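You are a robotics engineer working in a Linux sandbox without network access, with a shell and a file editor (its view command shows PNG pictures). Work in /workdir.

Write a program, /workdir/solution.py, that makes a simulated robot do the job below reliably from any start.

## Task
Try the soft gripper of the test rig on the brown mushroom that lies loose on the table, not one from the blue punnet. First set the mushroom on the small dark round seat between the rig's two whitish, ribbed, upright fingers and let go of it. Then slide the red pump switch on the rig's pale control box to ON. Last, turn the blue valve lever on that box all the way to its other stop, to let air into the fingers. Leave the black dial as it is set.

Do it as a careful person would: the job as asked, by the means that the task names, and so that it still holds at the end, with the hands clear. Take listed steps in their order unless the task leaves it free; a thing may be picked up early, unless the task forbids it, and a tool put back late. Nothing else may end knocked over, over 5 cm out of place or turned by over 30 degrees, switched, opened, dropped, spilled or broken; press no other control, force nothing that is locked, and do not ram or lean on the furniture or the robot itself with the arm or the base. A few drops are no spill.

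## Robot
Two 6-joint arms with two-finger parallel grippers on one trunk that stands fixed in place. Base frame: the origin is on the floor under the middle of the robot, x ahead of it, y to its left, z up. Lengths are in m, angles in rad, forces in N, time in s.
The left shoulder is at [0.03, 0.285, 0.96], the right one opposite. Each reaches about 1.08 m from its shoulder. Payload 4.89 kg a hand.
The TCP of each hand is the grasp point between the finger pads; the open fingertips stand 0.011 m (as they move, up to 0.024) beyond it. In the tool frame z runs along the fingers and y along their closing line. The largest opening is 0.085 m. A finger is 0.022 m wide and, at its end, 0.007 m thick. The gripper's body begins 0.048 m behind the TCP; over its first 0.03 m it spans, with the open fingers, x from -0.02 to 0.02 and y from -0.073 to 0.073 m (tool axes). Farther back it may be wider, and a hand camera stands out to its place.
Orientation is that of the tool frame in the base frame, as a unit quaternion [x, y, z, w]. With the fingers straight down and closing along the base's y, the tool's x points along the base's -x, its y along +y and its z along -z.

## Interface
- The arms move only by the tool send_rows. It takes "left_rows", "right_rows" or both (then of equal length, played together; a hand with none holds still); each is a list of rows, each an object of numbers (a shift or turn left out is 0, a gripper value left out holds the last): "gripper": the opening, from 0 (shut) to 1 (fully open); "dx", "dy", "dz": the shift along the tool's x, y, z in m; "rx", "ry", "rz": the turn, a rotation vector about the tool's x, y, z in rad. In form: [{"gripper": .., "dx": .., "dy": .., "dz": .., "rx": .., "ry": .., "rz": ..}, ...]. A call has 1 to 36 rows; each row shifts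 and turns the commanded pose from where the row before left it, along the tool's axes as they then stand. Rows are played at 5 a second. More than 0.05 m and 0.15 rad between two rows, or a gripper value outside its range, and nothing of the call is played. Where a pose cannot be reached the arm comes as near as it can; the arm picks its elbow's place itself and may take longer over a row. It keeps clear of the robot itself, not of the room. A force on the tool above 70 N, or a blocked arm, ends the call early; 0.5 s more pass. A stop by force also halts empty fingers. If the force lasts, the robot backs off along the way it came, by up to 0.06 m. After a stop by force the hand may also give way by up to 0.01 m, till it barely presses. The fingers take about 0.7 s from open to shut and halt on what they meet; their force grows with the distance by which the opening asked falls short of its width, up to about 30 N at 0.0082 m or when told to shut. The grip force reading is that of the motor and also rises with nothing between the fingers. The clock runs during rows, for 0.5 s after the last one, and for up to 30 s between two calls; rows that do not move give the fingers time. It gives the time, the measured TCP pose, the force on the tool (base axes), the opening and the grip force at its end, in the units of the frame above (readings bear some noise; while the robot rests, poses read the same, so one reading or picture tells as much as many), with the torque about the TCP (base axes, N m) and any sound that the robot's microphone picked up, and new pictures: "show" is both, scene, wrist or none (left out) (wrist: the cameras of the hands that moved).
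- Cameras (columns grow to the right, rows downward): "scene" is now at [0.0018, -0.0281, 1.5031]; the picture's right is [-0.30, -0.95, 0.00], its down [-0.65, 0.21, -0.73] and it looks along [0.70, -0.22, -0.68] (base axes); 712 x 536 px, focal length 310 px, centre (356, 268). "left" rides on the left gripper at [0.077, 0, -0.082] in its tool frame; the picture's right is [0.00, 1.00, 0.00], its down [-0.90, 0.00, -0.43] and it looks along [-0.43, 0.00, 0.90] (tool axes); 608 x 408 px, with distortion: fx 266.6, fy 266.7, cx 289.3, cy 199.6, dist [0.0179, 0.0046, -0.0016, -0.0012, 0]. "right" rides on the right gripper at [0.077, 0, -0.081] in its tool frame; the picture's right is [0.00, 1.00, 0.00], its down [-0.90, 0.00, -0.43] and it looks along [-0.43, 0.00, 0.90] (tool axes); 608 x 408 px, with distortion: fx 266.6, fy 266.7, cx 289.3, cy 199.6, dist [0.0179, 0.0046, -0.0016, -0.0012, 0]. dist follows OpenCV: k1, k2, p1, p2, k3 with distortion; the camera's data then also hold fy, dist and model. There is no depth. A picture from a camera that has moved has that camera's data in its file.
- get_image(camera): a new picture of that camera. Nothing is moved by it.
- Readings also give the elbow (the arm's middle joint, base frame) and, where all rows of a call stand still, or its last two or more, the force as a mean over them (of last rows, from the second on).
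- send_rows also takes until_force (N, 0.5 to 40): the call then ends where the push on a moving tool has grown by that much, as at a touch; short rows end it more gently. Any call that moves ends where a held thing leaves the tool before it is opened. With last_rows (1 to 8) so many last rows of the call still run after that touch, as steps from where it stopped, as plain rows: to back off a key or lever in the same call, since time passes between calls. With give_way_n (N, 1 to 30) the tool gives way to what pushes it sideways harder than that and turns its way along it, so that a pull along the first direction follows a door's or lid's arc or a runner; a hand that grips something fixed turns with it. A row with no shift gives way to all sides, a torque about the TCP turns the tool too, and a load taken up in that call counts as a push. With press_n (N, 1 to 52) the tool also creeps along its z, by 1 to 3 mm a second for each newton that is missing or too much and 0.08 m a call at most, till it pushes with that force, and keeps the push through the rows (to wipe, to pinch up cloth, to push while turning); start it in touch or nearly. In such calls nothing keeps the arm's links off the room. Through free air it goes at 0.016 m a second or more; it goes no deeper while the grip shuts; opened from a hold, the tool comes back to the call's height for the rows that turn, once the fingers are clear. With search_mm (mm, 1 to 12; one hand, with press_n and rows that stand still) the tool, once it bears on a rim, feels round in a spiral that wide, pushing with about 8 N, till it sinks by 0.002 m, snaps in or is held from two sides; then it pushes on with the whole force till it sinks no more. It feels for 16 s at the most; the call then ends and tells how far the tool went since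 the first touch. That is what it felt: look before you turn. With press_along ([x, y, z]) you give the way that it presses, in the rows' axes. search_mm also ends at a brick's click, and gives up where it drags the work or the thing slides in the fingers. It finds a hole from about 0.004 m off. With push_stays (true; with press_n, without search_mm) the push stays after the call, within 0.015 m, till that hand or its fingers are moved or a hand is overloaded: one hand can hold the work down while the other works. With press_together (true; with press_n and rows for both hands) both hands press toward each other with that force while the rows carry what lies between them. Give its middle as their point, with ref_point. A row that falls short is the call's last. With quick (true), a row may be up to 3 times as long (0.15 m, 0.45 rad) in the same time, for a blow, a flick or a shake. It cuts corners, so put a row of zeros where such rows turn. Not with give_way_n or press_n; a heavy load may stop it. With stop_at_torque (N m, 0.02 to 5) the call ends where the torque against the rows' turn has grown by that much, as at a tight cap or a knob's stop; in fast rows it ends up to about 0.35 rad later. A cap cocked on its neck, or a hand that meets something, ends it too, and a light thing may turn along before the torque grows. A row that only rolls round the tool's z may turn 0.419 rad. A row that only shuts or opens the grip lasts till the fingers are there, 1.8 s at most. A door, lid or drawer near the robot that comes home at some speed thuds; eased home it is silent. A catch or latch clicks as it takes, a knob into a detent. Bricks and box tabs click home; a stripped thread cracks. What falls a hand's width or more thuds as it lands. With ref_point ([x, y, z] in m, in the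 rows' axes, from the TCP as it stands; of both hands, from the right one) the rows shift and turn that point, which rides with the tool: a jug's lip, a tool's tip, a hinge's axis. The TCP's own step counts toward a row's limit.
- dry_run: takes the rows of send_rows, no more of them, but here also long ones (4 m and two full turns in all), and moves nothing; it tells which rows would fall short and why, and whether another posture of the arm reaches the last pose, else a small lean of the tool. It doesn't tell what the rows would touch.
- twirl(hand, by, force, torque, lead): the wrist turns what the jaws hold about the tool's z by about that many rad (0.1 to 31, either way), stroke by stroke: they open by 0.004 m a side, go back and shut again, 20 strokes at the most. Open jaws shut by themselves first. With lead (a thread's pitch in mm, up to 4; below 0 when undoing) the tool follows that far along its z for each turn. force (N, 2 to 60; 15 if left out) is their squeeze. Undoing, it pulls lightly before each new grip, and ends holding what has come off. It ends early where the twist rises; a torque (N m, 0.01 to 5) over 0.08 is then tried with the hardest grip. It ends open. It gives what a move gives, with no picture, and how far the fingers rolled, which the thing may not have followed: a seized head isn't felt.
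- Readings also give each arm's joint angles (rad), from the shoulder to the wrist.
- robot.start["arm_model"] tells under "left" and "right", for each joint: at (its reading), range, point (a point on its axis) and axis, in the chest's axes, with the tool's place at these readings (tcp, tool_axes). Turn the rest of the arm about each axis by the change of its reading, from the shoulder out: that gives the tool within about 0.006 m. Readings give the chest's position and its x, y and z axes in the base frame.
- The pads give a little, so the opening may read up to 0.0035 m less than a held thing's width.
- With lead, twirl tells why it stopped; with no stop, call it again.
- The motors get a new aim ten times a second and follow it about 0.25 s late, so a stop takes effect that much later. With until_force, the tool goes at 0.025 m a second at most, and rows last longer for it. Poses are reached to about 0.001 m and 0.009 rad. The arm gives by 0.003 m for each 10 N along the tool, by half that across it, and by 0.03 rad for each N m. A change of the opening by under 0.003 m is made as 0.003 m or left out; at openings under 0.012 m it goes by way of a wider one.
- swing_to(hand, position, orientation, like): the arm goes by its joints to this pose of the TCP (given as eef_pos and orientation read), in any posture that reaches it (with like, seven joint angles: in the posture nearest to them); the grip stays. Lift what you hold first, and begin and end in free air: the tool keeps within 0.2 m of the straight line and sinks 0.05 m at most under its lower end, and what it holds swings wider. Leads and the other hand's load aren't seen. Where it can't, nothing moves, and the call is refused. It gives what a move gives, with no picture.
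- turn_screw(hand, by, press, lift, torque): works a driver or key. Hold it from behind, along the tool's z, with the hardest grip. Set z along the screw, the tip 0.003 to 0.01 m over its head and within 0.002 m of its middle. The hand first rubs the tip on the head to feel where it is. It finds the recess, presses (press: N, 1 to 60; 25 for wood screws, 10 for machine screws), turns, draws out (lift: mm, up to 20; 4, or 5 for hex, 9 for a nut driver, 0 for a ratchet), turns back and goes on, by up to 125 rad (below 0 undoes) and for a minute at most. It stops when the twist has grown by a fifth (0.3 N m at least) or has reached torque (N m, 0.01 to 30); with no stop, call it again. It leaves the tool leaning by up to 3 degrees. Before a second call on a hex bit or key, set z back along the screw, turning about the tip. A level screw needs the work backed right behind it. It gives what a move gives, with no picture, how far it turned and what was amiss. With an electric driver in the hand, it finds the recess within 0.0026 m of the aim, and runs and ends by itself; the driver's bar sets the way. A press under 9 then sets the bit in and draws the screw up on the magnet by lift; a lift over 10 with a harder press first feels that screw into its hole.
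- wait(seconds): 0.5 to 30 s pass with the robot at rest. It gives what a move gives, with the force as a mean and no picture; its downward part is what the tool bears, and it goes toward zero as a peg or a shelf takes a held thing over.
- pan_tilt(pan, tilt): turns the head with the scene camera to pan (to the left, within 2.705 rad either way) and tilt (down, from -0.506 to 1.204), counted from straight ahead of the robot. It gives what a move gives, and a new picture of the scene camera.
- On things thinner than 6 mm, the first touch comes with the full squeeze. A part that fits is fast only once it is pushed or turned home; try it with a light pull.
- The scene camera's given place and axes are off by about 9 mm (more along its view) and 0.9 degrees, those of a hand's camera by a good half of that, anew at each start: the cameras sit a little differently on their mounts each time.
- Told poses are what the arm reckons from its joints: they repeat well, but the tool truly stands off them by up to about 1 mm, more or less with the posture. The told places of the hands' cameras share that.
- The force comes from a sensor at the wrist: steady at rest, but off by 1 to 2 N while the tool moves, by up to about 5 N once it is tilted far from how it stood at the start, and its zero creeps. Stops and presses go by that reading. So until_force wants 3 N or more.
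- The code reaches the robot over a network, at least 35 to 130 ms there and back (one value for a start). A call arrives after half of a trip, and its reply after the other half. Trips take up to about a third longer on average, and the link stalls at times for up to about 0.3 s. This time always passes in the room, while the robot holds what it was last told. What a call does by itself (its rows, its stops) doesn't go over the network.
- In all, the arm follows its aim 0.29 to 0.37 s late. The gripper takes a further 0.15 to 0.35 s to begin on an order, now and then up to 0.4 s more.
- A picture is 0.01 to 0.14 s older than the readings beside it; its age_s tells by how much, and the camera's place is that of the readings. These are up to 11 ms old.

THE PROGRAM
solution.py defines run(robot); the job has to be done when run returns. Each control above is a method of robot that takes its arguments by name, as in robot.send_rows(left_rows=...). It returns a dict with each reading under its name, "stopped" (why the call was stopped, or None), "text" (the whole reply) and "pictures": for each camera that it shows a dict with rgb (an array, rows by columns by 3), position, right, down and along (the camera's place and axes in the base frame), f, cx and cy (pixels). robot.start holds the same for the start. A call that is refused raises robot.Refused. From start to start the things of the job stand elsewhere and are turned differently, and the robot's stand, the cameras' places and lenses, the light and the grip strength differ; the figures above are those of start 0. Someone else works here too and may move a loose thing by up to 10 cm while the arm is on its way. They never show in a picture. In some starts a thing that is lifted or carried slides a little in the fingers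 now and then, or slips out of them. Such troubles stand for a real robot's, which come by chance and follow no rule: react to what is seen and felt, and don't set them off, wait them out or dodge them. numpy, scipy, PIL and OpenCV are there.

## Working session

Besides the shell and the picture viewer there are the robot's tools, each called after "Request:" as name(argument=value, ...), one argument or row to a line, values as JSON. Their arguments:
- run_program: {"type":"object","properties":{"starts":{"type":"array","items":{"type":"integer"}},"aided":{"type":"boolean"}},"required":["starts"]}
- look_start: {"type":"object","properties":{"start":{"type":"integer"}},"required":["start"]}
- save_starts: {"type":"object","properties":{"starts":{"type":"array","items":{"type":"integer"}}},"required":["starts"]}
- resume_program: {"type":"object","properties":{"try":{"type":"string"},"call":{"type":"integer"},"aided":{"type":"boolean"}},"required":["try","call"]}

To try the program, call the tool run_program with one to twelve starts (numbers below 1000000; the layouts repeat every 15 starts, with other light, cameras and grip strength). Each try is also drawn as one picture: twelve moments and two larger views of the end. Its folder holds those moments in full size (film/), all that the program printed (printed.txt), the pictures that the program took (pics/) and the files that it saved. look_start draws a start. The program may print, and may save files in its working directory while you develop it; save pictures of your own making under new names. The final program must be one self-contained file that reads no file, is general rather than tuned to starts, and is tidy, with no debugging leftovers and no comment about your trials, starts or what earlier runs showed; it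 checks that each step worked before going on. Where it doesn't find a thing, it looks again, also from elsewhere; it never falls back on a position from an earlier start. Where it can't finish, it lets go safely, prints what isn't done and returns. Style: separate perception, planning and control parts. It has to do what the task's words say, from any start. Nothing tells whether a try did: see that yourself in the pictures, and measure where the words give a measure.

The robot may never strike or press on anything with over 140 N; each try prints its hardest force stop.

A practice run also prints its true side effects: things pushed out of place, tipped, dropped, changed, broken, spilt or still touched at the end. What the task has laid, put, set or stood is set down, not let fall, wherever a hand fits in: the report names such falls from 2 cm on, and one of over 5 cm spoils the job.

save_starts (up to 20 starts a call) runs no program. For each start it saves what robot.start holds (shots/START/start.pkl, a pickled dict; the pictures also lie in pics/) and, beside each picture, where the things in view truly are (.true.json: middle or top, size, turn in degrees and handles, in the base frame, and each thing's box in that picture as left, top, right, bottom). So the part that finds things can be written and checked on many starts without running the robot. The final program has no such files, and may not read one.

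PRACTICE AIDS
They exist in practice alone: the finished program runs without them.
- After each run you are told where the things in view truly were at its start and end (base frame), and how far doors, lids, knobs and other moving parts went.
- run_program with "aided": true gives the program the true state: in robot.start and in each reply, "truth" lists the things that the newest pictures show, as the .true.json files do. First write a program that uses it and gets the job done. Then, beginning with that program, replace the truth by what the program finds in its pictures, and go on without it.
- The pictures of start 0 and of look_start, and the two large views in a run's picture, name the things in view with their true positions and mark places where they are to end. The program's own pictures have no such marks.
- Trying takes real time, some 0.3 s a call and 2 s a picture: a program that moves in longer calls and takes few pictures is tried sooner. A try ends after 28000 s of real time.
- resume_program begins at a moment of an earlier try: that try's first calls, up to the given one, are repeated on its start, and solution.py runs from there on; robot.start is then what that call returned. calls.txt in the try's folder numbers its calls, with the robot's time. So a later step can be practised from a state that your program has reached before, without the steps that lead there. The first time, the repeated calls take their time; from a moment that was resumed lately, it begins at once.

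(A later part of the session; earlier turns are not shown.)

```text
            [0.27 1.56 0.02] 0.19 [('red', 0.37, 0.07), ('blue', -0.77, -0.08), ('light', 4.82, 5.06)]
       MUSH [-0.18  0.05  0.02] 0.17 [('red', 0.38, 0.18), ('blue', -0.7, -0.39), ('light', 4.12, 4.97)]
            [0.41 0.67 0.02] 0.14 [('red', 0.36, 0.08), ('blue', -0.51, -0.35), ('light', 3.17, 4.26)]
            [0.28 1.15 0.02] 0.13 [('red', 0.36, 0.12), ('blue', -0.5, -0.25), ('light', 3.1, 3.57)]
            [0.06 1.16 0.02] 0.13 [('red', 0.35, 0.16), ('blue', -0.51, -0.35), ('light', 2.73, 3.74)]
            [0.09 0.86 0.02] 0.13 [('red', 0.3, 0.07), ('blue', -0.43, -0.36), ('light', 3.58, 5.41)]
            [-0.1   1.71  0.02] 0.13 [('red', 0.29, 0.06), ('blue', -0.27, -0.11), ('light', 4.25, 4.22)]
            [0.06 1.05 0.02] 0.13 [('red', 0.42, 0.17), ('blue', -0.59, -0.34), ('light', 2.84, 3.47)]
            [0.27 0.9  0.02] 0.13 [('red', 0.22, 0.06), ('blue', -0.37, -0.33), ('light', 3.84, 5.43)]
            [0.49 0.7  0.02] 0.12 [('red', 0.32, 0.16), ('blue', -0.65, -0.34), ('light', 4.38, 4.76)]
            [0.1  0.82 0.02] 0.12 [('red', 0.24, 0.06), ('blue', -0.38, -0.37), ('light', 3.76, 5.43)]
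            [0.12 0.78 0.02] 0.12 [('red', 0.21, 0.06), ('blue', -0.4, -0.35), ('light', 3.98, 5.42)]
            [0.   1.02 0.02] 0.11 [('red', 0.32, 0.14), ('blue', -0.43, -0.25), ('light', 3.17, 3.99)]
            [-0.12 -0.16  0.02] 0.1 [('red', 0.04, -0.08), ('blue', -0.1, 0.13), ('light', 4.87, 4.55)]
            [0.14 1.14 0.02] 0.1 [('red', 0.31, 0.17), ('blue', -0.41, -0.26), ('light', 3.24, 3.48)]
            [ 0.25 -0.04  0.02] 0.09 [('red', 0.11, -0.01), ('blue', -0.28, -0.0), ('light', 3.6, 4.28)]
            [0.07 0.91 0.02] 0.09 [('red', 0.35, 0.08), ('blue', -0.54, -0.35), ('light', 3.32, 4.96)]
            [ 0.24 -0.31  0.02] 0.09 [('red', 0.12, -0.04), ('blue', -0.27, -0.0), ('light', 4.8, 4.83)]
            [0.01 1.24 0.02] 0.09 [('red', 0.24, 0.11), ('blue', -0.49, -0.14), ('light', 4.41, 3.44)]
            [0.41 0.62 0.02] 0.09 [('red', 0.31, 0.08), ('blue', -0.57, -0.34), ('light', 3.22, 4.58)]
            [0.27 1.49 0.02] 0.09 [('red', 0.22, 0.08), ('blue', -0.31, -0.1), ('light', 3.73, 3.57)]
            [-0.15  1.65  0.02] 0.08 [('red', 0.35, 0.16), ('blue', -0.96, -0.32), ('light', 4.06, 4.85)]
            [0.26 0.95 0.02] 0.08 [('red', 0.18, 0.06), ('blue', -0.3, -0.33), ('light', 3.84, 5.41)]
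            [0.26 0.98 0.02] 0.07 [('red', 0.19, 0.07), ('blue', -0.29, -0.31), ('light', 3.79, 5.4)]
            [0.42 1.45 0.02] 0.06 [('red', 0.18, 0.09), ('blue', -0.24, -0.1), ('light', 4.69, 4.91)]
            [0.25 1.06 0.02] 0.06 [('red', 0.22, 0.07), ('blue', -0.31, -0.31), ('light', 3.51, 5.37)]
            [0.19 1.21 0.02] 0.06 [('red', 0.22, 0.14), ('blue', -0.3, -0.19), ('light', 3.34, 3.41)]
            [ 0.26 -0.38  0.02] 0.05 [('red', 0.01, -0.06), ('blue', -0.06, 0.02), ('light', 4.73, 4.79)]
5 [-0.001  0.01   0.   ] 6 0.83 other 0.65 0.4
            [-0.    1.56  0.02] 0.43 [('red', 0.75, 0.13), ('blue', -0.76, -0.27), ('light', 4.09, 5.03)]
            [0.01 1.65 0.02] 0.26 [('red', 0.48, 0.04), ('blue', -0.34, -0.09), ('light', 4.63, 5.13)]
            [0.14 1.38 0.02] 0.21 [('red', 0.26, -0.06), ('blue', -0.42, 0.23), ('light', 4.7, 4.92)]
       MUSH [-0.25  0.5   0.02] 0.17 [('red', 0.39, 0.2), ('blue', -0.76, -0.49), ('light', 4.29, 4.8)]
            [0.09 1.14 0.02] 0.15 [('red', 0.3, 0.1), ('blue', -0.65, -0.41), ('light', 5.17, 5.29)]
            [0.4  1.46 0.02] 0.13 [('red', 0.18, 0.0), ('blue', -0.49, -0.02), ('light', 5.27, 5.48)]
            [0.16 1.29 0.02] 0.13 [('red', 0.07, -0.24), ('blue', -0.14, 0.55), ('light', 5.06, 4.71)]
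            [0.29 1.4  0.02] 0.12 [('red', 0.14, -0.02), ('blue', -0.24, 0.03), ('light', 4.61, 4.99)]
            [0.11 1.17 0.02] 0.12 [('red', 0.26, 0.1), ('blue', -0.55, -0.27), ('light', 5.27, 5.01)]
            [0.41 0.67 0.02] 0.1 [('red', 0.27, 0.04), ('blue', -0.58, -0.28), ('light', 4.3, 5.34)]
            [0.49 0.65 0.02] 0.08 [('red', 0.25, 0.13), ('blue', -0.48, -0.3), ('light', 4.51, 5.23)]
            [0.4  1.38 0.02] 0.08 [('red', 0.12, 0.01), ('blue', -0.31, -0.06), ('light', 5.33, 5.54)]
            [-0.1   1.57  0.02] 0.06 [('red', 0.3, 0.17), ('blue', -0.89, -0.39), ('light', 4.33, 4.84)]
            [-0.04  0.55  0.02] 0.06 [('red', 0.18, 0.09), ('blue', -0.54, -0.45), ('light', 4.95, 5.16)]
            [-0.07  1.6   0.02] 0.06 [('red', 0.31, 0.19), ('blue', -0.93, -0.41), ('light', 4.46, 4.91)]
            [0.39 1.22 0.02] 0.06 [('red', 0.14, 0.02), ('blue', -0.29, -0.2), ('light', 5.0, 5.27)]
6 [-0.006  0.005  0.   ] 0 0.95 other 0.67 0.5
            [-0.11  1.68  0.02] 0.36 [('red', 0.61, 0.02), ('blue', -0.45, -0.03), ('light', 4.24, 4.72)]
            [-0.09  1.62  0.02] 0.28 [('red', 0.57, 0.09), ('blue', -0.59, -0.2), ('light', 4.03, 4.67)]
            [0.03 1.44 0.02] 0.24 [('red', 0.29, -0.07), ('blue', -0.52, 0.22), ('light', 4.66, 4.88)]
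       MUSH [-0.22  0.2   0.02] 0.18 [('red', 0.37, 0.17), ('blue', -0.68, -0.4), ('light', 4.38, 4.91)]
            [0.23 1.54 0.02] 0.17 [('red', 0.27, -0.0), ('blue', -0.66, 0.01), ('light', 5.17, 5.33)]
            [-0.08  0.74  0.02] 0.16 [('red', 0.39, 0.14), ('blue', -0.71, -0.31), ('light', 2.86, 3.58)]
            [0.01 1.2  0.02] 0.15 [('red', 0.29, 0.05), ('blue', -0.51, -0.12), ('light', 4.57, 3.65)]
            [0.01 0.55 0.02] 0.13 [('red', 0.19, 0.0), ('blue', -0.43, -0.22), ('light', 4.02, 5.46)]
            [0.49 0.69 0.02] 0.13 [('red', 0.31, 0.14), ('blue', -0.61, -0.32), ('light', 4.38, 4.98)]
            [0.15 0.68 0.02] 0.12 [('red', 0.17, 0.01), ('blue', -0.48, -0.22), ('light', 4.0, 5.46)]
            [0.4  0.68 0.02] 0.12 [('red', 0.3, 0.05), ('blue', -0.62, -0.32), ('light', 3.78, 4.72)]
            [0.23 1.46 0.02] 0.11 [('red', 0.2, 0.02), ('blue', -0.46, -0.1), ('light', 5.22, 5.35)]
            [-0.14 -0.16  0.02] 0.1 [('red', 0.08, -0.09), ('blue', -0.18, 0.14), ('light', 4.57, 4.49)]
            [ 0.27 -0.05  0.02] 0.1 [('red', 0.12, -0.02), ('blue', -0.29, 0.03), ('light', 3.87, 4.43)]
            [0.25 0.03 0.02] 0.1 [('red', 0.11, -0.01), ('blue', -0.24, 0.01), ('light', 3.69, 4.38)]
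            [0.14 0.88 0.02] 0.09 [('red', 0.31, 0.17), ('blue', -0.72, -0.39), ('light', 3.32, 3.59)]
            [ 0.26 -0.29  0.02] 0.08 [('red', 0.11, -0.03), ('blue', -0.25, -0.01), ('light', 4.72, 4.64)]
            [ 0.26 -0.25  0.02] 0.08 [('red', 0.1, -0.04), ('blue', -0.23, -0.01), ('light', 3.91, 4.7)]
            [0.07 1.16 0.02] 0.08 [('red', 0.17, 0.07), ('blue', -0.26, -0.18), ('light', 3.37, 3.84)]
            [-0.02  0.82  0.02] 0.07 [('red', 0.24, 0.13), ('blue', -0.55, -0.29), ('light', 3.44, 3.76)]
            [-0.09  0.83  0.02] 0.07 [('red', 0.25, 0.14), ('blue', -0.4, -0.28), ('light', 2.97, 3.64)]
            [0.39 1.43 0.02] 0.07 [('red', 0.19, 0.07), ('blue', -0.26, -0.08), ('light', 4.71, 4.95)]
            [0.12 0.8  0.02] 0.07 [('red', 0.21, 0.02), ('blue', -0.54, -0.25), ('light', 3.59, 5.34)]
            [0.14 0.75 0.02] 0.07 [('red', 0.14, 0.02), ('blue', -0.32, -0.24), ('light', 3.97, 5.35)]
            [-0.01  0.91  0.02] 0.06 [('red', 0.23, 0.1), ('blue', -0.38, -0.2), ('light', 3.28, 3.49)]
            [0.41 1.52 0.02] 0.06 [('red', 0.11, 0.02), ('blue', -0.16, -0.07), ('light', 4.81, 5.02)]
            [-0.04  1.41  0.02] 0.05 [('red', 0.11, 0.03), ('blue', -0.26, 0.02), ('light', 5.11, 4.08)]
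            [ 0.26 -0.2   0.02] 0.05 [('red', 0.08, -0.02), ('blue', -0.18, -0.03), ('light', 3.86, 4.46)]
7 [-0.023 -0.016  0.   ] 0 0.96 other 0.71 0.4
            [0.32 1.46 0.02] 0.25 [('red', 0.33, 0.0), ('blue', -0.85, -0.02), ('light', 5.15, 5.55)]
            [0.32 1.38 0.02] 0.2 [('red', 0.31, 0.01), ('blue', -0.73, -0.08), ('light', 5.16, 5.53)]
            [0.02 1.14 0.02] 0.16 [('red', 0.38, 0.12), ('blue', -0.77, -0.45), ('light', 4.85, 5.24)]
       MUSH [-0.17  0.29  0.02] 0.16 [('red', 0.39, 0.22), ('blue', -0.72, -0.49), ('light', 4.24, 4.84)]
            [0.36 0.19 0.02] 0.1 [('red', 0.2, 0.07), ('blue', -0.43, -0.15), ('light', 4.22, 4.08)]
            [0.37 0.58 0.02] 0.09 [('red', 0.2, 0.07), ('blue', -0.41, -0.18), ('light', 5.22, 4.68)]
            [0.45 0.7  0.02] 0.09 [('red', 0.3, 0.17), ('blue', -0.54, -0.34), ('light', 4.48, 5.22)]
            [0.2  1.34 0.02] 0.07 [('red', 0.14, -0.01), ('blue', -0.25, 0.01), ('light', 5.06, 5.11)]
            [0.37 0.66 0.02] 0.07 [('red', 0.14, 0.03), ('blue', -0.28, -0.13), ('light', 4.11, 5.08)]
            [0.24 0.46 0.02] 0.06 [('red', 0.19, 0.08), ('blue', -0.53, -0.42), ('light', 4.16, 5.21)]
            [0.36 0.49 0.02] 0.06 [('red', 0.24, 0.11), ('blue', -0.44, -0.16), ('light', 3.97, 3.82)]
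            [0.36 1.32 0.02] 0.05 [('red', 0.12, 0.04), ('blue', -0.2, -0.13), ('light', 5.34, 5.22)]
8 [-0.02  -0.006  0.   ] 3 0.93 other 0.75 0.5
       MUSH [-0.11  0.44  0.02] 0.2 [('red', 0.4, 0.19), ('blue', -0.77, -0.43), ('light', 4.53, 5.13)]
            [0.29 1.6  0.02] 0.16 [('red', 0.28, 0.0), ('blue', -0.58, -0.01), ('light', 5.23, 5.33)]
            [0.08 1.48 0.02] 0.16 [('red', 0.25, 0.01), ('blue', -0.37, 0.05), ('light', 4.57, 4.69)]
            [0.15 1.06 0.02] 0.14 [('red', 0.41, 0.21), ('blue', -0.55, -0.34), ('light', 3.08, 3.42)]
            [0.28 1.64 0.02] 0.13 [('red', 0.22, 0.01), ('blue', -0.36, 0.01), ('light', 4.93, 5.07)]
            [0.43 0.71 0.02] 0.13 [('red', 0.33, 0.12), ('blue', -0.61, -0.38), ('light', 3.79, 4.7)]
            [0.16 0.84 0.02] 0.12 [('red', 0.21, 0.06), ('blue', -0.45, -0.38), ('light', 3.93, 5.43)]
            [-0.14 -0.15  0.02] 0.11 [('red', 0.11, -0.07), ('blue', -0.25, 0.1), ('light', 4.45, 4.51)]
            [0.28 1.51 0.02] 0.11 [('red', 0.2, 0.04), ('blue', -0.37, -0.13), ('light', 5.29, 5.35)]
            [-0.1   1.04  0.02] 0.1 [('red', 0.28, 0.14), ('blue', -0.39, -0.27), ('light', 2.86, 4.12)]
            [ 0.27 -0.05  0.02] 0.1 [('red', 0.12, -0.01), ('blue', -0.29, -0.04), ('light', 3.85, 4.37)]
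            [-0.09  0.91  0.02] 0.09 [('red', 0.36, 0.18), ('blue', -0.47, -0.26), ('light', 2.85, 3.4)]
            [0.27 0.03 0.02] 0.09 [('red', 0.13, 0.0), ('blue', -0.32, -0.03), ('light', 3.79, 4.28)]
< truncated lines 151-183 >
...0.18 [('red', 0.36, 0.11), ('blue', -0.74, -0.48), ('light', 4.8, 5.0)]
       MUSH [-0.29  0.68  0.02] 0.17 [('red', 0.4, 0.21), ('blue', -0.8, -0.53), ('light', 4.18, 4.66)]
            [0.14 1.37 0.02] 0.13 [('red', 0.09, -0.12), ('blue', -0.28, 0.35), ('light', 4.94, 4.29)]
            [-0.24 -0.25  0.02] 0.11 [('red', 0.16, -0.06), ('blue', -0.4, 0.02), ('light', 4.89, 4.75)]
            [0.48 0.71 0.02] 0.1 [('red', 0.28, 0.14), ('blue', -0.56, -0.34), ('light', 4.23, 4.94)]
            [0.17 1.4  0.02] 0.08 [('red', -0.13, -0.33), ('blue', 0.3, 0.72), ('light', 4.47, 4.57)]
            [0.24 1.37 0.02] 0.07 [('red', 0.1, -0.06), ('blue', -0.22, 0.02), ('light', 4.78, 4.8)]
            [-0.42 -0.01  0.02] 0.05 [('red', 0.01, -0.07), ('blue', -0.02, -0.0), ('light', 5.12, 4.76)]
11 [-0.001 -0.01   0.   ] 0 0.97 other 0.73 0.4
            [0.29 1.48 0.02] 0.27 [('red', 0.39, 0.03), ('blue', -0.93, -0.06), ('light', 4.99, 5.39)]
            [0.29 1.41 0.02] 0.22 [('red', 0.34, 0.01), ('blue', -0.81, -0.14), ('light', 5.01, 5.37)]
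            [0.06 1.3  0.02] 0.19 [('red', 0.15, -0.26), ('blue', -0.34, 0.57), ('light', 4.6, 4.34)]
            [0.18 1.44 0.02] 0.18 [('red', 0.2, -0.04), ('blue', -0.37, 0.05), ('light', 4.16, 4.73)]
            [-0.    1.14  0.02] 0.18 [('red', 0.35, 0.1), ('blue', -0.75, -0.42), ('light', 4.7, 5.07)]
            [0.01 1.19 0.02] 0.16 [('red', 0.31, 0.09), ('blue', -0.6, -0.42), ('light', 5.02, 4.63)]
       MUSH [-0.33  0.34  0.02] 0.16 [('red', 0.37, 0.2), ('blue', -0.71, -0.5), ('light', 3.99, 4.62)]
            [0.07 1.36 0.02] 0.11 [('red', 0.08, -0.1), ('blue', -0.24, 0.32), ('light', 5.06, 4.44)]
            [0.45 0.72 0.02] 0.1 [('red', 0.27, 0.14), ('blue', -0.55, -0.32), ('light', 4.3, 5.12)]
            [0.09 1.39 0.02] 0.1 [('red', -0.07, -0.3), ('blue', 0.17, 0.68), ('light', 4.8, 4.77)]
            [0.36 0.59 0.02] 0.07 [('red', 0.17, 0.08), ('blue', -0.43, -0.28), ('light', 5.03, 4.9)]
            [-0.21 -0.27  0.02] 0.07 [('red', 0.16, -0.03), ('blue', -0.37, -0.0), ('light', 5.05, 4.9)]
            [0.49 0.2  0.02] 0.07 [('red', 0.16, 0.04), ('blue', -0.37, -0.13), ('light', 4.71, 4.39)]
            [0.17 1.34 0.02] 0.05 [('red', 0.09, -0.05), ('blue', -0.21, 0.02), ('light', 4.85, 4.9)]
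            [0.36 0.67 0.02] 0.05 [('red', 0.15, 0.07), ('blue', -0.38, -0.36), ('light', 4.21, 4.75)]
12 [-0.007 -0.012  0.   ] 0 0.97 other 0.77 0.5
            [0.36 1.52 0.02] 0.31 [('red', 0.39, -0.01), ('blue', -0.95, -0.01), ('light', 5.06, 5.45)]
            [0.36 1.44 0.02] 0.26 [('red', 0.37, -0.01), ('blue', -0.86, -0.08), ('light', 5.05, 5.44)]
            [0.1  1.34 0.02] 0.19 [('red', 0.16, -0.29), ('blue', -0.4, 0.61), ('light', 4.62, 4.42)]
       MUSH [-0.18  0.44  0.02] 0.18 [('red', 0.39, 0.19), ('blue', -0.78, -0.5), ('light', 4.33, 4.85)]
            [0.04 1.18 0.02] 0.17 [('red', 0.35, 0.08), ('blue', -0.74, -0.43), ('light', 4.79, 5.11)]
            [0.05 1.22 0.02] 0.13 [('red', 0.29, 0.1), ('blue', -0.57, -0.4), ('light', 5.11, 4.69)]
            [0.47 0.71 0.02] 0.1 [('red', 0.27, 0.13), ('blue', -0.53, -0.3), ('light', 4.24, 4.98)]
            [-0.24 -0.25  0.02] 0.09 [('red', 0.14, -0.08), ('blue', -0.36, 0.03), ('light', 5.06, 4.86)]
            [0.22 1.39 0.02] 0.08 [('red', 0.09, -0.07), ('blue', -0.22, 0.05), ('light', 4.9, 4.98)]
            [0.14 1.34 0.02] 0.07 [('red', 0.02, -0.28), ('blue', -0.08, 0.58), ('light', 5.03, 4.71)]
            [0.44 0.25 0.02] 0.07 [('red', 0.14, 0.03), ('blue', -0.37, -0.14), ('light', 4.64, 4.11)]
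            [0.46 0.19 0.02] 0.06 [('red', 0.13, 0.02), ('blue', -0.31, -0.12), ('light', 4.65, 4.45)]
            [0.4  0.19 0.02] 0.05 [('red', 0.12, 0.02), ('blue', -0.26, -0.1), ('light', 4.63, 4.47)]
            [0.39 1.36 0.02] 0.05 [('red', 0.09, -0.01), ('blue', -0.2, -0.17), ('light', 5.25, 5.04)]
            [-0.43 -0.04  0.02] 0.05 [('red', -0.01, -0.09), ('blue', 0.0, 0.03), ('light', 5.13, 4.89)]
13 [-0.014 -0.002  0.   ] 0 0.93 other 0.69 0.5
       MUSH [-0.23  0.24  0.02] 0.18 [('red', 0.4, 0.18), ('blue', -0.79, -0.44), ('light', 4.23, 4.89)]
            [-0.2   1.54  0.02] 0.16 [('red', 0.33, 0.12), ('blue', -0.88, -0.26), ('light', 4.2, 5.16)]
            [0.15 0.57 0.02] 0.16 [('red', 0.24, 0.01), ('blue', -0.61, -0.27), ('light', 3.84, 5.48)]
            [0.1  0.72 0.02] 0.15 [('red', 0.43, 0.18), ('blue', -0.8, -0.36), ('light', 3.0, 3.7)]
            [0.21 1.5  0.02] 0.15 [('red', 0.21, -0.0), ('blue', -0.48, 0.0), ('light', 5.27, 5.27)]
            [0.29 0.68 0.02] 0.14 [('red', 0.19, 0.01), ('blue', -0.53, -0.29), ('light', 3.92, 5.47)]
            [-0.13 -0.16  0.02] 0.11 [('red', 0.12, -0.06), ('blue', -0.28, 0.09), ('light', 4.71, 4.65)]
            [-0.11 -0.16  0.02] 0.11 [('red', 0.06, -0.08), ('blue', -0.14, 0.11), ('light', 4.67, 4.64)]
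            [-0.22  1.62  0.02] 0.11 [('red', 0.27, 0.08), ('blue', -0.76, -0.19), ('light', 4.52, 4.79)]
            [0.39 0.68 0.02] 0.11 [('red', 0.29, 0.13), ('blue', -0.6, -0.33), ('light', 3.77, 4.43)]
            [0.27 0.02 0.02] 0.1 [('red', 0.11, -0.01), ('blue', -0.3, -0.01), ('light', 3.95, 4.45)]
            [0.47 0.69 0.02] 0.1 [('red', 0.29, 0.15), ('blue', -0.59, -0.34), ('light', 4.38, 5.11)]
            [ 0.26 -0.08  0.02] 0.1 [('red', 0.14, -0.01), ('blue', -0.36, -0.09), ('light', 3.93, 4.57)]
            [0.03 0.84 0.02] 0.09 [('red', 0.2, 0.06), ('blue', -0.3, -0.28), ('light', 3.43, 4.47)]
            [0.11 0.66 0.02] 0.09 [('red', 0.33, 0.1), ('blue', -0.66, -0.3), ('light', 3.35, 4.52)]
            [0.09 0.82 0.02] 0.09 [('red', 0.27, 0.15), ('blue', -0.58, -0.32), ('light', 3.21, 3.58)]
            [ 0.24 -0.14  0.02] 0.09 [('red', 0.16, -0.02), ('blue', -0.35, -0.06), ('light', 4.95, 4.59)]
            [0.27 1.04 0.02] 0.08 [('red', 0.18, 0.04), ('blue', -0.32, -0.19), ('light', 3.45, 3.74)]
            [0.3  0.86 0.02] 0.08 [('red', 0.25, 0.07), ('blue', -0.57, -0.27), ('light', 3.52, 4.62)]
            [0.21 1.42 0.02] 0.08 [('red', 0.15, 0.03), ('blue', -0.35, -0.13), ('light', 5.3, 5.36)]
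            [-0.41  0.12  0.02] 0.08 [('red', 0.03, -0.07), ('blue', -0.1, 0.03), ('light', 3.95, 4.65)]
            [ 0.26 -0.27  0.02] 0.07 [('red', 0.1, -0.04), ('blue', -0.25, -0.02), ('light', 4.56, 4.89)]
            [ 0.26 -0.2   0.02] 0.07 [('red', 0.08, -0.04), ('blue', -0.21, -0.02), ('light', 3.92, 4.74)]
            [0.17 0.82 0.02] 0.06 [('red', 0.25, 0.13), ('blue', -0.47, -0.3), ('light', 3.43, 3.63)]
            [0.27 0.77 0.02] 0.06 [('red', 0.17, 0.02), ('blue', -0.5, -0.31), ('light', 3.86, 5.46)]
            [ 0.2  -0.29  0.02] 0.06 [('red', 0.12, -0.0), ('blue', -0.29, -0.02), ('light', 5.18, 5.17)]
            [0.18 0.87 0.02] 0.06 [('red', 0.24, 0.12), ('blue', -0.38, -0.25), ('light', 3.28, 3.51)]
            [0.17 1.   0.02] 0.06 [('red', 0.18, 0.1), ('blue', -0.25, -0.16), ('light', 3.08, 3.36)]
            [0.27 0.8  0.02] 0.05 [('red', 0.2, 0.05), ('blue', -0.36, -0.3), ('light', 3.63, 4.96)]
            [0.1  0.88 0.02] 0.05 [('red', 0.2, 0.11), ('blue', -0.3, -0.23), ('light', 3.27, 3.6)]
14 [-0.013 -0.01   0.   ] 0 0.96 other 0.66 0.4
       MUSH [-0.31  0.11  0.02] 0.14 [('red', 0.33, 0.19), ('blue', -0.57, -0.41), ('light', 4.02, 4.66)]
            [0.39 0.71 0.02] 0.06 [('red', 0.24, 0.15), ('blue', -0.46, -0.3), ('light', 4.56, 5.18)]
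            [-0.16 -0.28  0.02] 0.06 [('red', 0.16, -0.01), ('blue', -0.36, -0.04), ('light', 5.23, 4.98)]
15 [-0.009  0.029  0.   ] 3 0.94 other 0.77 0.5
            [-0.06  1.58  0.02] 0.35 [('red', 0.62, 0.12), ('blue', -0.48, -0.14), ('light', 4.28, 4.78)]
            [-0.04  1.52  0.02] 0.28 [('red', 0.55, 0.11), ('blue', -0.6, -0.24), ('light', 4.1, 4.91)]
            [0.07 1.35 0.02] 0.21 [('red', 0.28, -0.05), ('blue', -0.49, 0.17), ('light', 4.57, 4.95)]
            [0.17 0.91 0.02] 0.21 [('red', 0.47, 0.12), ('blue', -0.72, -0.23), ('light', 3.12, 4.1)]
       MUSH [-0.16  0.1   0.02] 0.17 [('red', 0.35, 0.17), ('blue', -0.64, -0.39), ('light', 4.43, 5.06)]
            [0.05 1.1  0.02] 0.17 [('red', 0.32, 0.08), ('blue', -0.79, -0.38), ('light', 4.81, 5.33)]
            [0.26 0.68 0.02] 0.16 [('red', 0.25, 0.0), ('blue', -0.54, -0.26), ('light', 3.81, 5.49)]
            [0.23 0.93 0.02] 0.12 [('red', 0.39, 0.17), ('blue', -0.55, -0.26), ('light', 2.91, 3.62)]
            [0.48 0.66 0.02] 0.12 [('red', 0.31, 0.15), ('blue', -0.64, -0.34), ('light', 4.51, 5.11)]
            [-0.13  1.52  0.02] 0.12 [('red', 0.37, 0.14), ('blue', -0.93, -0.29), ('light', 4.1, 4.96)]
            [0.24 1.06 0.02] 0.12 [('red', 0.28, 0.09), ('blue', -0.41, -0.17), ('light', 2.94, 3.54)]
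            [0.23 0.83 0.02] 0.11 [('red', 0.32, 0.12), ('blue', -0.48, -0.27), ('light', 3.34, 4.2)]
            [0.4  0.64 0.02] 0.11 [('red', 0.3, 0.12), ('blue', -0.59, -0.34), ('light', 3.76, 4.53)]
            [ 0.25 -0.01  0.02] 0.1 [('red', 0.13, -0.01), ('blue', -0.29, 0.01), ('light', 3.7, 4.38)]
            [-0.12 -0.15  0.02] 0.1 [('red', 0.07, -0.08), ('blue', -0.16, 0.12), ('light', 4.63, 4.57)]
            [ 0.26 -0.06  0.02] 0.09 [('red', 0.12, -0.01), ('blue', -0.29, -0.0), ('light', 3.95, 4.47)]
            [ 0.25 -0.29  0.02] 0.09 [('red', 0.14, -0.04), ('blue', -0.31, -0.01), ('light', 4.74, 4.85)]
            [-0.16  1.57  0.02] 0.09 [('red', 0.33, 0.16), ('blue', -0.97, -0.38), ('light', 4.47, 4.64)]
            [0.39 1.16 0.02] 0.09 [('red', 0.16, 0.04), ('blue', -0.24, -0.03), ('light', 4.31, 3.61)]
            [0.25 0.15 0.02] 0.06 [('red', 0.19, 0.1), ('blue', -0.45, -0.38), ('light', 4.99, 4.97)]
            [-0.31  0.18  0.02] 0.05 [('red', 0.14, 0.02), ('blue', -0.29, -0.02), ('light', 4.79, 4.16)]
16 [-0.031  0.022  0.   ] 0 0.96 other 0.67 0.4
       MUSH [-0.32  0.28  0.02] 0.15 [('red', 0.33, 0.17), ('blue', -0.62, -0.41), ('light', 4.02, 4.6)]
            [-0.22 -0.26  0.02] 0.08 [('red', 0.14, -0.06), ('blue', -0.34, 0.05), ('light', 5.13, 4.98)]
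            [0.43 0.74 0.02] 0.06 [('red', 0.2, 0.07), ('blue', -0.41, -0.2), ('light', 4.53, 5.03)]
            [-0.42 -0.09  0.02] 0.05 [('red', -0.02, -0.09), ('blue', 0.04, 0.06), ('light', 5.3, 5.0)]
17 [-0.017  0.002  0.   ] 0 0.97 other 0.7 0.5
            [0.03 1.38 0.02] 0.32 [('red', 0.32, -0.13), ('blue', -0.63, 0.41), ('light', 4.34, 4.75)]
            [0.29 1.46 0.02] 0.29 [('red', 0.39, 0.01), ('blue', -0.9, -0.01), ('light', 5.09, 5.48)]
            [0.28 1.39 0.02] 0.24 [('red', 0.34, 0.01), ('blue', -0.71, -0.08), ('light', 5.13, 5.48)]
            [0.06 1.29 0.02] 0.18 [('red', 0.1, -0.26), ('blue', -0.16, 0.61), ('light', 4.84, 4.64)]
            [-0.    1.13  0.02] 0.18 [('red', 0.36, 0.1), ('blue', -0.75, -0.44), ('light', 4.78, 5.17)]
            [0.01 1.17 0.02] 0.17 [('red', 0.32, 0.1), ('blue', -0.6, -0.42), ('light', 5.15, 4.82)]
            [0.17 1.42 0.02] 0.17 [('red', 0.19, -0.05), ('blue', -0.34, 0.07), ('light', 4.17, 4.75)]
       MUSH [-0.2  -0.06  0.02] 0.15 [('red', 0.33, 0.17), ('blue', -0.6, -0.4), ('light', 4.5, 4.92)]
            [0.07 1.34 0.02] 0.1 [('red', 0.08, -0.08), ('blue', -0.23, 0.31), ('light', 5.14, 4.55)]
            [0.42 0.71 0.02] 0.08 [('red', 0.26, 0.12), ('blue', -0.48, -0.26), ('light', 4.49, 5.24)]
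            [-0.21 -0.27  0.02] 0.08 [('red', 0.16, -0.03), ('blue', -0.36, -0.01), ('light', 5.26, 5.02)]
            [-0.17 -0.27  0.02] 0.08 [('red', 0.15, -0.03), ('blue', -0.35, -0.0), ('light', 5.24, 4.98)]
            [0.17 1.34 0.02] 0.07 [('red', 0.09, -0.04), ('blue', -0.2, 0.04), ('light', 5.02, 5.03)]
            [0.1  1.38 0.02] 0.06 [('red', -0.13, -0.29), ('blue', 0.35, 0.66), ('light', 4.76, 4.82)]
            [0.36 0.6  0.02] 0.06 [('red', 0.14, 0.07), ('blue', -0.32, -0.24), ('light', 4.6, 4.62)]
            [0.34 1.32 0.02] 0.05 [('red', 0.09, 0.01), ('blue', -0.17, -0.1), ('light', 5.24, 5.13)]
18 [0.007 0.01  0.   ] -3 0.88 other 0.71 0.4
            [-0.01  1.45  0.02] 0.18 [('red', 0.24, -0.0), ('blue', -0.38, 0.15), ('light', 4.68, 4.89)]
       MUSH [-0.28  0.4   0.02] 0.17 [('red', 0.42, 0.23), ('blue', -0.8, -0.53), ('light', 4.3, 4.84)]
            [0.02 1.36 0.02] 0.12 [('red', 0.1, -0.14), ('blue', -0.17, 0.34), ('light', 5.12, 4.81)]
            [-0.04  1.2   0.02] 0.11 [('red', 0.29, 0.14), ('blue', -0.63, -0.42), ('light', 5.17, 5.31)]
            [0.43 0.72 0.02] 0.1 [('red', 0.27, 0.11), ('blue', -0.5, -0.19), ('light', 4.6, 5.13)]
            [0.35 1.12 0.02] 0.06 [('red', 0.16, 0.06), ('blue', -0.31, -0.17), ('light', 5.31, 5.13)]
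            [-0.04  1.69  0.02] 0.05 [('red', 0.18, 0.09), ('blue', -0.41, -0.22), ('light', 4.19, 5.13)]
19 [-0.025  0.025  0.   ] 3 0.94 other 0.77 0.5
            [-0.08  1.6   0.02] 0.32 [('red', 0.62, 0.09), ('blue', -0.49, -0.15), ('light', 4.23, 4.74)]
            [-0.06  1.54  0.02] 0.28 [('red', 0.53, 0.12), ('blue', -0.53, -0.22), ('light', 4.07, 4.86)]
            [0.18 0.78 0.02] 0.19 [('red', 0.46, 0.18), ('blue', -0.67, -0.27), ('light', 2.95, 3.67)]
            [0.22 0.58 0.02] 0.18 [('red', 0.23, 0.0), ('blue', -0.47, -0.29), ('light', 3.91, 5.47)]
       MUSH [-0.18  0.05  0.02] 0.17 [('red', 0.34, 0.16), ('blue', -0.63, -0.39), ('light', 4.33, 5.08)]
            [0.03 1.12 0.02] 0.16 [('red', 0.31, 0.09), ('blue', -0.72, -0.42), ('light', 4.98, 5.3)]
            [0.13 0.77 0.02] 0.15 [('red', 0.4, 0.14), ('blue', -0.72, -0.31), ('light', 3.27, 4.07)]
            [0.02 1.16 0.02] 0.13 [('red', 0.31, 0.1), ('blue', -0.62, -0.35), ('light', 5.12, 5.13)]
            [0.4  0.66 0.02] 0.12 [('red', 0.32, 0.08), ('blue', -0.58, -0.33), ('light', 3.72, 4.31)]
            [-0.11 -0.16  0.02] 0.12 [('red', 0.06, -0.08), ('blue', -0.17, 0.11), ('light', 4.6, 4.58)]
            [0.48 0.68 0.02] 0.12 [('red', 0.3, 0.16), ('blue', -0.63, -0.35), ('light', 4.52, 5.03)]
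            [0.18 0.7  0.02] 0.11 [('red', 0.32, 0.15), ('blue', -0.51, -0.28), ('light', 3.37, 4.07)]
            [-0.15  1.54  0.02] 0.11 [('red', 0.34, 0.15), ('blue', -0.95, -0.32), ('light', 4.15, 4.84)]
            [ 0.25 -0.02  0.02] 0.1 [('red', 0.12, -0.02), ('blue', -0.27, -0.0), ('light', 3.69, 4.33)]
            [ 0.27 -0.07  0.02] 0.1 [('red', 0.12, -0.01), ('blue', -0.31, -0.06), ('light', 3.94, 4.45)]
            [0.18 0.88 0.02] 0.1 [('red', 0.29, 0.14), ('blue', -0.43, -0.24), ('light', 2.87, 3.55)]
            [ 0.25 -0.3   0.02] 0.09 [('red', 0.13, -0.05), ('blue', -0.31, -0.02), ('light', 4.83, 4.8)]
            [0.19 0.94 0.02] 0.09 [('red', 0.21, 0.09), ('blue', -0.22, -0.15), ('light', 3.23, 3.6)]
            [-0.17  1.59  0.02] 0.08 [('red', 0.31, 0.17), ('blue', -0.95, -0.4), ('light', 4.42, 4.56)]
            [-0.37  0.14  0.02] 0.06 [('red', 0.04, -0.07), ('blue', -0.12, 0.02), ('light', 3.61, 4.54)]
            [0.28 0.88 0.02] 0.06 [('red', 0.28, 0.12), ('blue', -0.38, -0.27), ('light', 3.35, 3.69)]
            [0.4  1.38 0.02] 0.06 [('red', 0.17, 0.09), ('blue', -0.24, -0.11), ('light', 4.8, 4.93)]
```

```bash
cd /workdir && ls dev runs shots | head -80 && cat dev/p0_head.py
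```

```text
dev:
ba0.py
base.py
e1.py
e2.py
lib.py
logbot.py
mont.py
p0_head.py
p1_see.py
p2_plan.py
p3_ctrl.py
t1.py
t2.py
t3.py
t4.py
t5.py
t6.py
util.py

runs:
002_start1
003_start1

shots:
0
1
10
11
12
13
14
15
16
17
18
19
2
3
4
5
6
7
8
9
"""Try the soft-finger rig on the loose mushroom: seat it, switch the pump on, open the valve.

Parts: shapes (what the things look like), perception (pictures -> places),
planning (places -> paths), control (paths -> robot calls) and the job itself.

The rig frame has its origin on the table under the seat, x towards the control
box, y to the left and z up. Lengths are in m, angles in rad, forces in N.
"""
import itertools
from dataclasses import dataclass

import cv2
import numpy as np
from scipy import ndimage
from scipy.optimize import least_squares
from scipy.spatial.transform import Rotation


class Failure(Exception):
    """A step could not be done."""


# ======================================================================
# Shapes
# ======================================================================

UP = np.array([0.0, 0.0, 1.0])
BENCH_HEIGHT = 0.80

SEAT_TOP, SEAT_RADIUS = 0.053, 0.017
PANEL_TOP = 0.088
SWITCH_OFF, SWITCH_TRAVEL = np.array([0.162, 0.078]), 0.016
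SWITCH_HALF, SWITCH_TOP = np.array([0.007, 0.008]), 0.105
DIAL, DIAL_RADIUS, DIAL_TOP = np.array([0.168, 0.005]), 0.015, 0.108
VALVE_PIVOT, VALVE_TOP = np.array([0.178, -0.070]), 0.112
VALVE_VENT, VALVE_FILL = np.radians(130.0), np.radians(230.0)
LEVER_LENGTH, LEVER_HALF_WIDTH = 0.036, 0.004
HUB_RADIUS, HUB_TOP = 0.009, 0.103

CAP_RADIUS, CAP_HALF_HEIGHT, CAP_CENTRE = 0.0243, 0.0135, 0.0245
STEM_RADIUS = 0.009
LYING_TILT = np.radians(52.0)

# Boxes (x0, x1, y0, y1, z0, z1) round what is bolted to the bench, in the rig frame.
FIXTURES = {
    "table": (-3.0, 3.0, -3.0, 3.0, -0.2, 0.0),
    "wall": (1.03, 1.5, -3.0, 3.0, 0.0, 2.0),
    "plate": (-0.060, 0.245, -0.115, 0.115, 0.0, 0.009),
    "bar": (-0.020, 0.020, -0.069, 0.069, 0.0, 0.028),
    "seat": (-0.017, 0.017, -0.017, 0.017, 0.0, SEAT_TOP),
    "left finger": (-0.011, 0.011, 0.038, 0.056, 0.0, 0.121),
    "right finger": (-0.011, 0.011, -0.056, -0.038, 0.0, 0.121),
    "hose": (0.020, 0.120, -0.085, -0.010, 0.0, 0.035),
    "box": (0.118, 0.238, -0.110, 0.110, 0.0, PANEL_TOP),
    "switch": (0.155, 0.185, 0.070, 0.086, 0.0, SWITCH_TOP),
    "dial": (0.152, 0.184, -0.011, 0.021, 0.0, DIAL_TOP),
    "valve": (0.143, 0.190, -0.100, -0.040, 0.0, VALVE_TOP),
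    "gauge": (0.211, 0.238, 0.011, 0.069, 0.0, 0.157),
    "display": (0.218, 0.238, -0.101, -0.021, 0.0, 0.148),
    "socket": (0.165, 0.265, -0.285, -0.165, 0.0, 0.175),
    "cord": (0.070, 0.200, -0.250, -0.110, 0.0, 0.090),
    "tester foot": (-0.280, -0.062, -0.252, -0.108, 0.0, 0.035),
    "tester": (-0.235, -0.070, -0.225, -0.138, 0.0, 0.350),
    "tester lever": (-0.135, -0.072, -0.255, -0.210, 0.22, 0.418),
}


def unit(v):
    return v / np.linalg.norm(v, axis=-1, keepdims=True)


def level(angle):
    """Horizontal unit vector(s) at this heading."""
    angle = np.asarray(angle, float)
    return np.stack([np.cos(angle), np.sin(angle), np.zeros_like(angle)], axis=-1)


def turned(rotvec):
    return Rotation.from_rotvec(rotvec).as_matrix()


def wrapped(angle):
    return (angle + np.pi) % (2 * np.pi) - np.pi


@dataclass
class Frame:
    """A rigid frame: its origin and its axes (columns) in the parent frame."""
    origin: np.ndarray
    axes: np.ndarray

    @classmethod
    def upright(cls, origin, heading):
        return cls(np.array(origin, float), turned(UP * heading))

    @property
    def heading(self):
        return float(np.arctan2(self.axes[1, 0], self.axes[0, 0]))

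    def out(self, points):
        return np.asarray(points, float) @ self.axes.T + self.origin

    def into(self, points):
        return (np.asarray(points, float) - self.origin) @ self.axes


FULL_OPENING = 0.085
PAD_HALF_WIDTH, PAD_THICKNESS, PAD_LENGTH = 0.011, 0.0075, 0.0375
HAND_CAMERA = np.array([0.077, 0.0, -0.082])


def tip_reach(opening):
    """How far the fingertips stand beyond the TCP; they swing forward as they shut."""
    return np.sqrt(0.0575 ** 2 - (opening / 2 - 0.0057) ** 2) - 0.0328


def hand_balls(opening):
    """Balls (x, y, z, radius) that cover the gripper and its camera, in the tool frame."""
    tip, half = tip_reach(opening), opening / 2
    balls = [(0, 0, -0.100, 0.042), (0, 0, -0.135, 0.044), (0.045, 0, -0.110, 0.025),
             (0.082, 0.012, -0.095, 0.028), (0.082, -0.012, -0.095, 0.028)]
    for side in (-1, 1):
        for x in (-0.007, 0.0, 0.007):
            balls += [(x, side * (half + 0.0037), tip - back, 0.0045) for back in (0.004, 0.011)]
        for x in (-0.005, 0.005):
            balls += [(x, side * (half + 0.006), tip - back, 0.008) for back in (0.020, 0.031)]
        for x in (-0.008, 0.008):
            balls += [(x, side * (half + 0.009), tip - 0.046, 0.013),
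                      (x, side * (half / 2 + 0.012), tip / 2 - 0.061, 0.014)]
        balls += [(0, side * (half + 0.024), tip - 0.052, 0.012),
                  (0, side * (half * 0.8 + 0.030), tip - 0.072, 0.013),
                  (0, side * (half * 0.6 + 0.034), tip - 0.095, 0.015)]
    return np.array(balls)


@dataclass
class Part:
    """A convex body that stands out in one colour channel; `shown` picks usable points of its outline."""
    corners: np.ndarray
    channel: str
    shown: object = None


def block(xs, ys, zs):
    return np.array(list(itertools.product(xs, ys, zs)), float)


def rounded_block(xs, ys, zs, chamfer=0.0012):
    spans, inset = np.array([xs, ys, zs], float), np.array([chamfer, -chamfer])
    return np.vstack([block(*(spans + np.outer(1 - keep, inset))) for keep in np.eye(3)])


def drum(centre, radius, zs):
    rim = np.r_[centre, 0.0] + radius * level(np.linspace(0, 2 * np.pi, 36, endpoint=False))
    return np.vstack([rim + z * UP for z in zs])


def switch_part(travel):
    low, high = SWITCH_OFF + [travel, 0] - SWITCH_HALF, SWITCH_OFF + [travel, 0] + SWITCH_HALF
    return Part(rounded_block(*zip(low, high), (PANEL_TOP, SWITCH_TOP)), "red")


def lever_part(angle):
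    lever = rounded_block((0.0, LEVER_LENGTH), (-LEVER_HALF_WIDTH, LEVER_HALF_WIDTH), (0.094, VALVE_TOP))
    return Part(Frame.upright([*VALVE_PIVOT, 0.0], angle).out(lever), "blue",
                lambda p: np.linalg.norm(p[:, :2] - VALVE_PIVOT, axis=1) > 0.015)


def hand_parts():
    """The open pads and the palm, as the hand's own camera sees them."""
    half, tip = FULL_OPENING / 2, tip_reach(FULL_OPENING)
    parts = [Part(block((-PALM[0], PALM[0]), (-PALM[1], PALM[1]), (PALM[2] - 0.01, PALM[2])), "dark",
                  lambda p: (p[:, 2] > PALM[2] - 0.003) & (np.abs(p[:, 1]) > 0.011) & (p[:, 0] > 0))]
    for side in (-1, 1):
        ys = side * half, side * (half + PAD_THICKNESS)
        pad = np.vstack([block((-PAD_HALF_WIDTH + inset, PAD_HALF_WIDTH - inset), ys, (tip - PAD_LENGTH, tip - back))
                         for inset, back in ((0.0, 0.003), (0.0009, 0.0009), (0.003, 0.0))])
        parts.append(Part(pad, "dark", lambda p: (p[:, 2] > tip - 0.007)
                          | ((p[:, 0] < -0.0105) & (p[:, 2] > tip - 0.034) & (np.abs(p[:, 1]) < half + 0.001))))
    return parts


PALM = (0.0195, 0.0137, -0.0655)
RIG_PARTS = [
    Part(drum((0.0, 0.0), SEAT_RADIUS, (SEAT_TOP - 0.003, SEAT_TOP)), "dark"),
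    Part(drum(DIAL, DIAL_RADIUS, (PANEL_TOP, DIAL_TOP)), "dark"),
    Part(block((-0.060, 0.245), (-0.115, 0.115), (0.0, 0.006)), "blue", lambda p: p[:, 0] < 0.11),
]
CAP = Part(np.vstack([drum((0.0, 0.0), CAP_RADIUS * np.cos(a), [CAP_HALF_HEIGHT * np.sin(a)])
                      for a in np.linspace(-1.5, 1.5, 17)]), "red")


@dataclass
class Mushroom:
    """The middle of the cap, and the direction from the stem to the cap."""
    centre: np.ndarray
    axis: np.ndarray

    @property
    def tilt(self):
        return float(np.arccos(np.clip(self.axis[2], -1, 1)))
```

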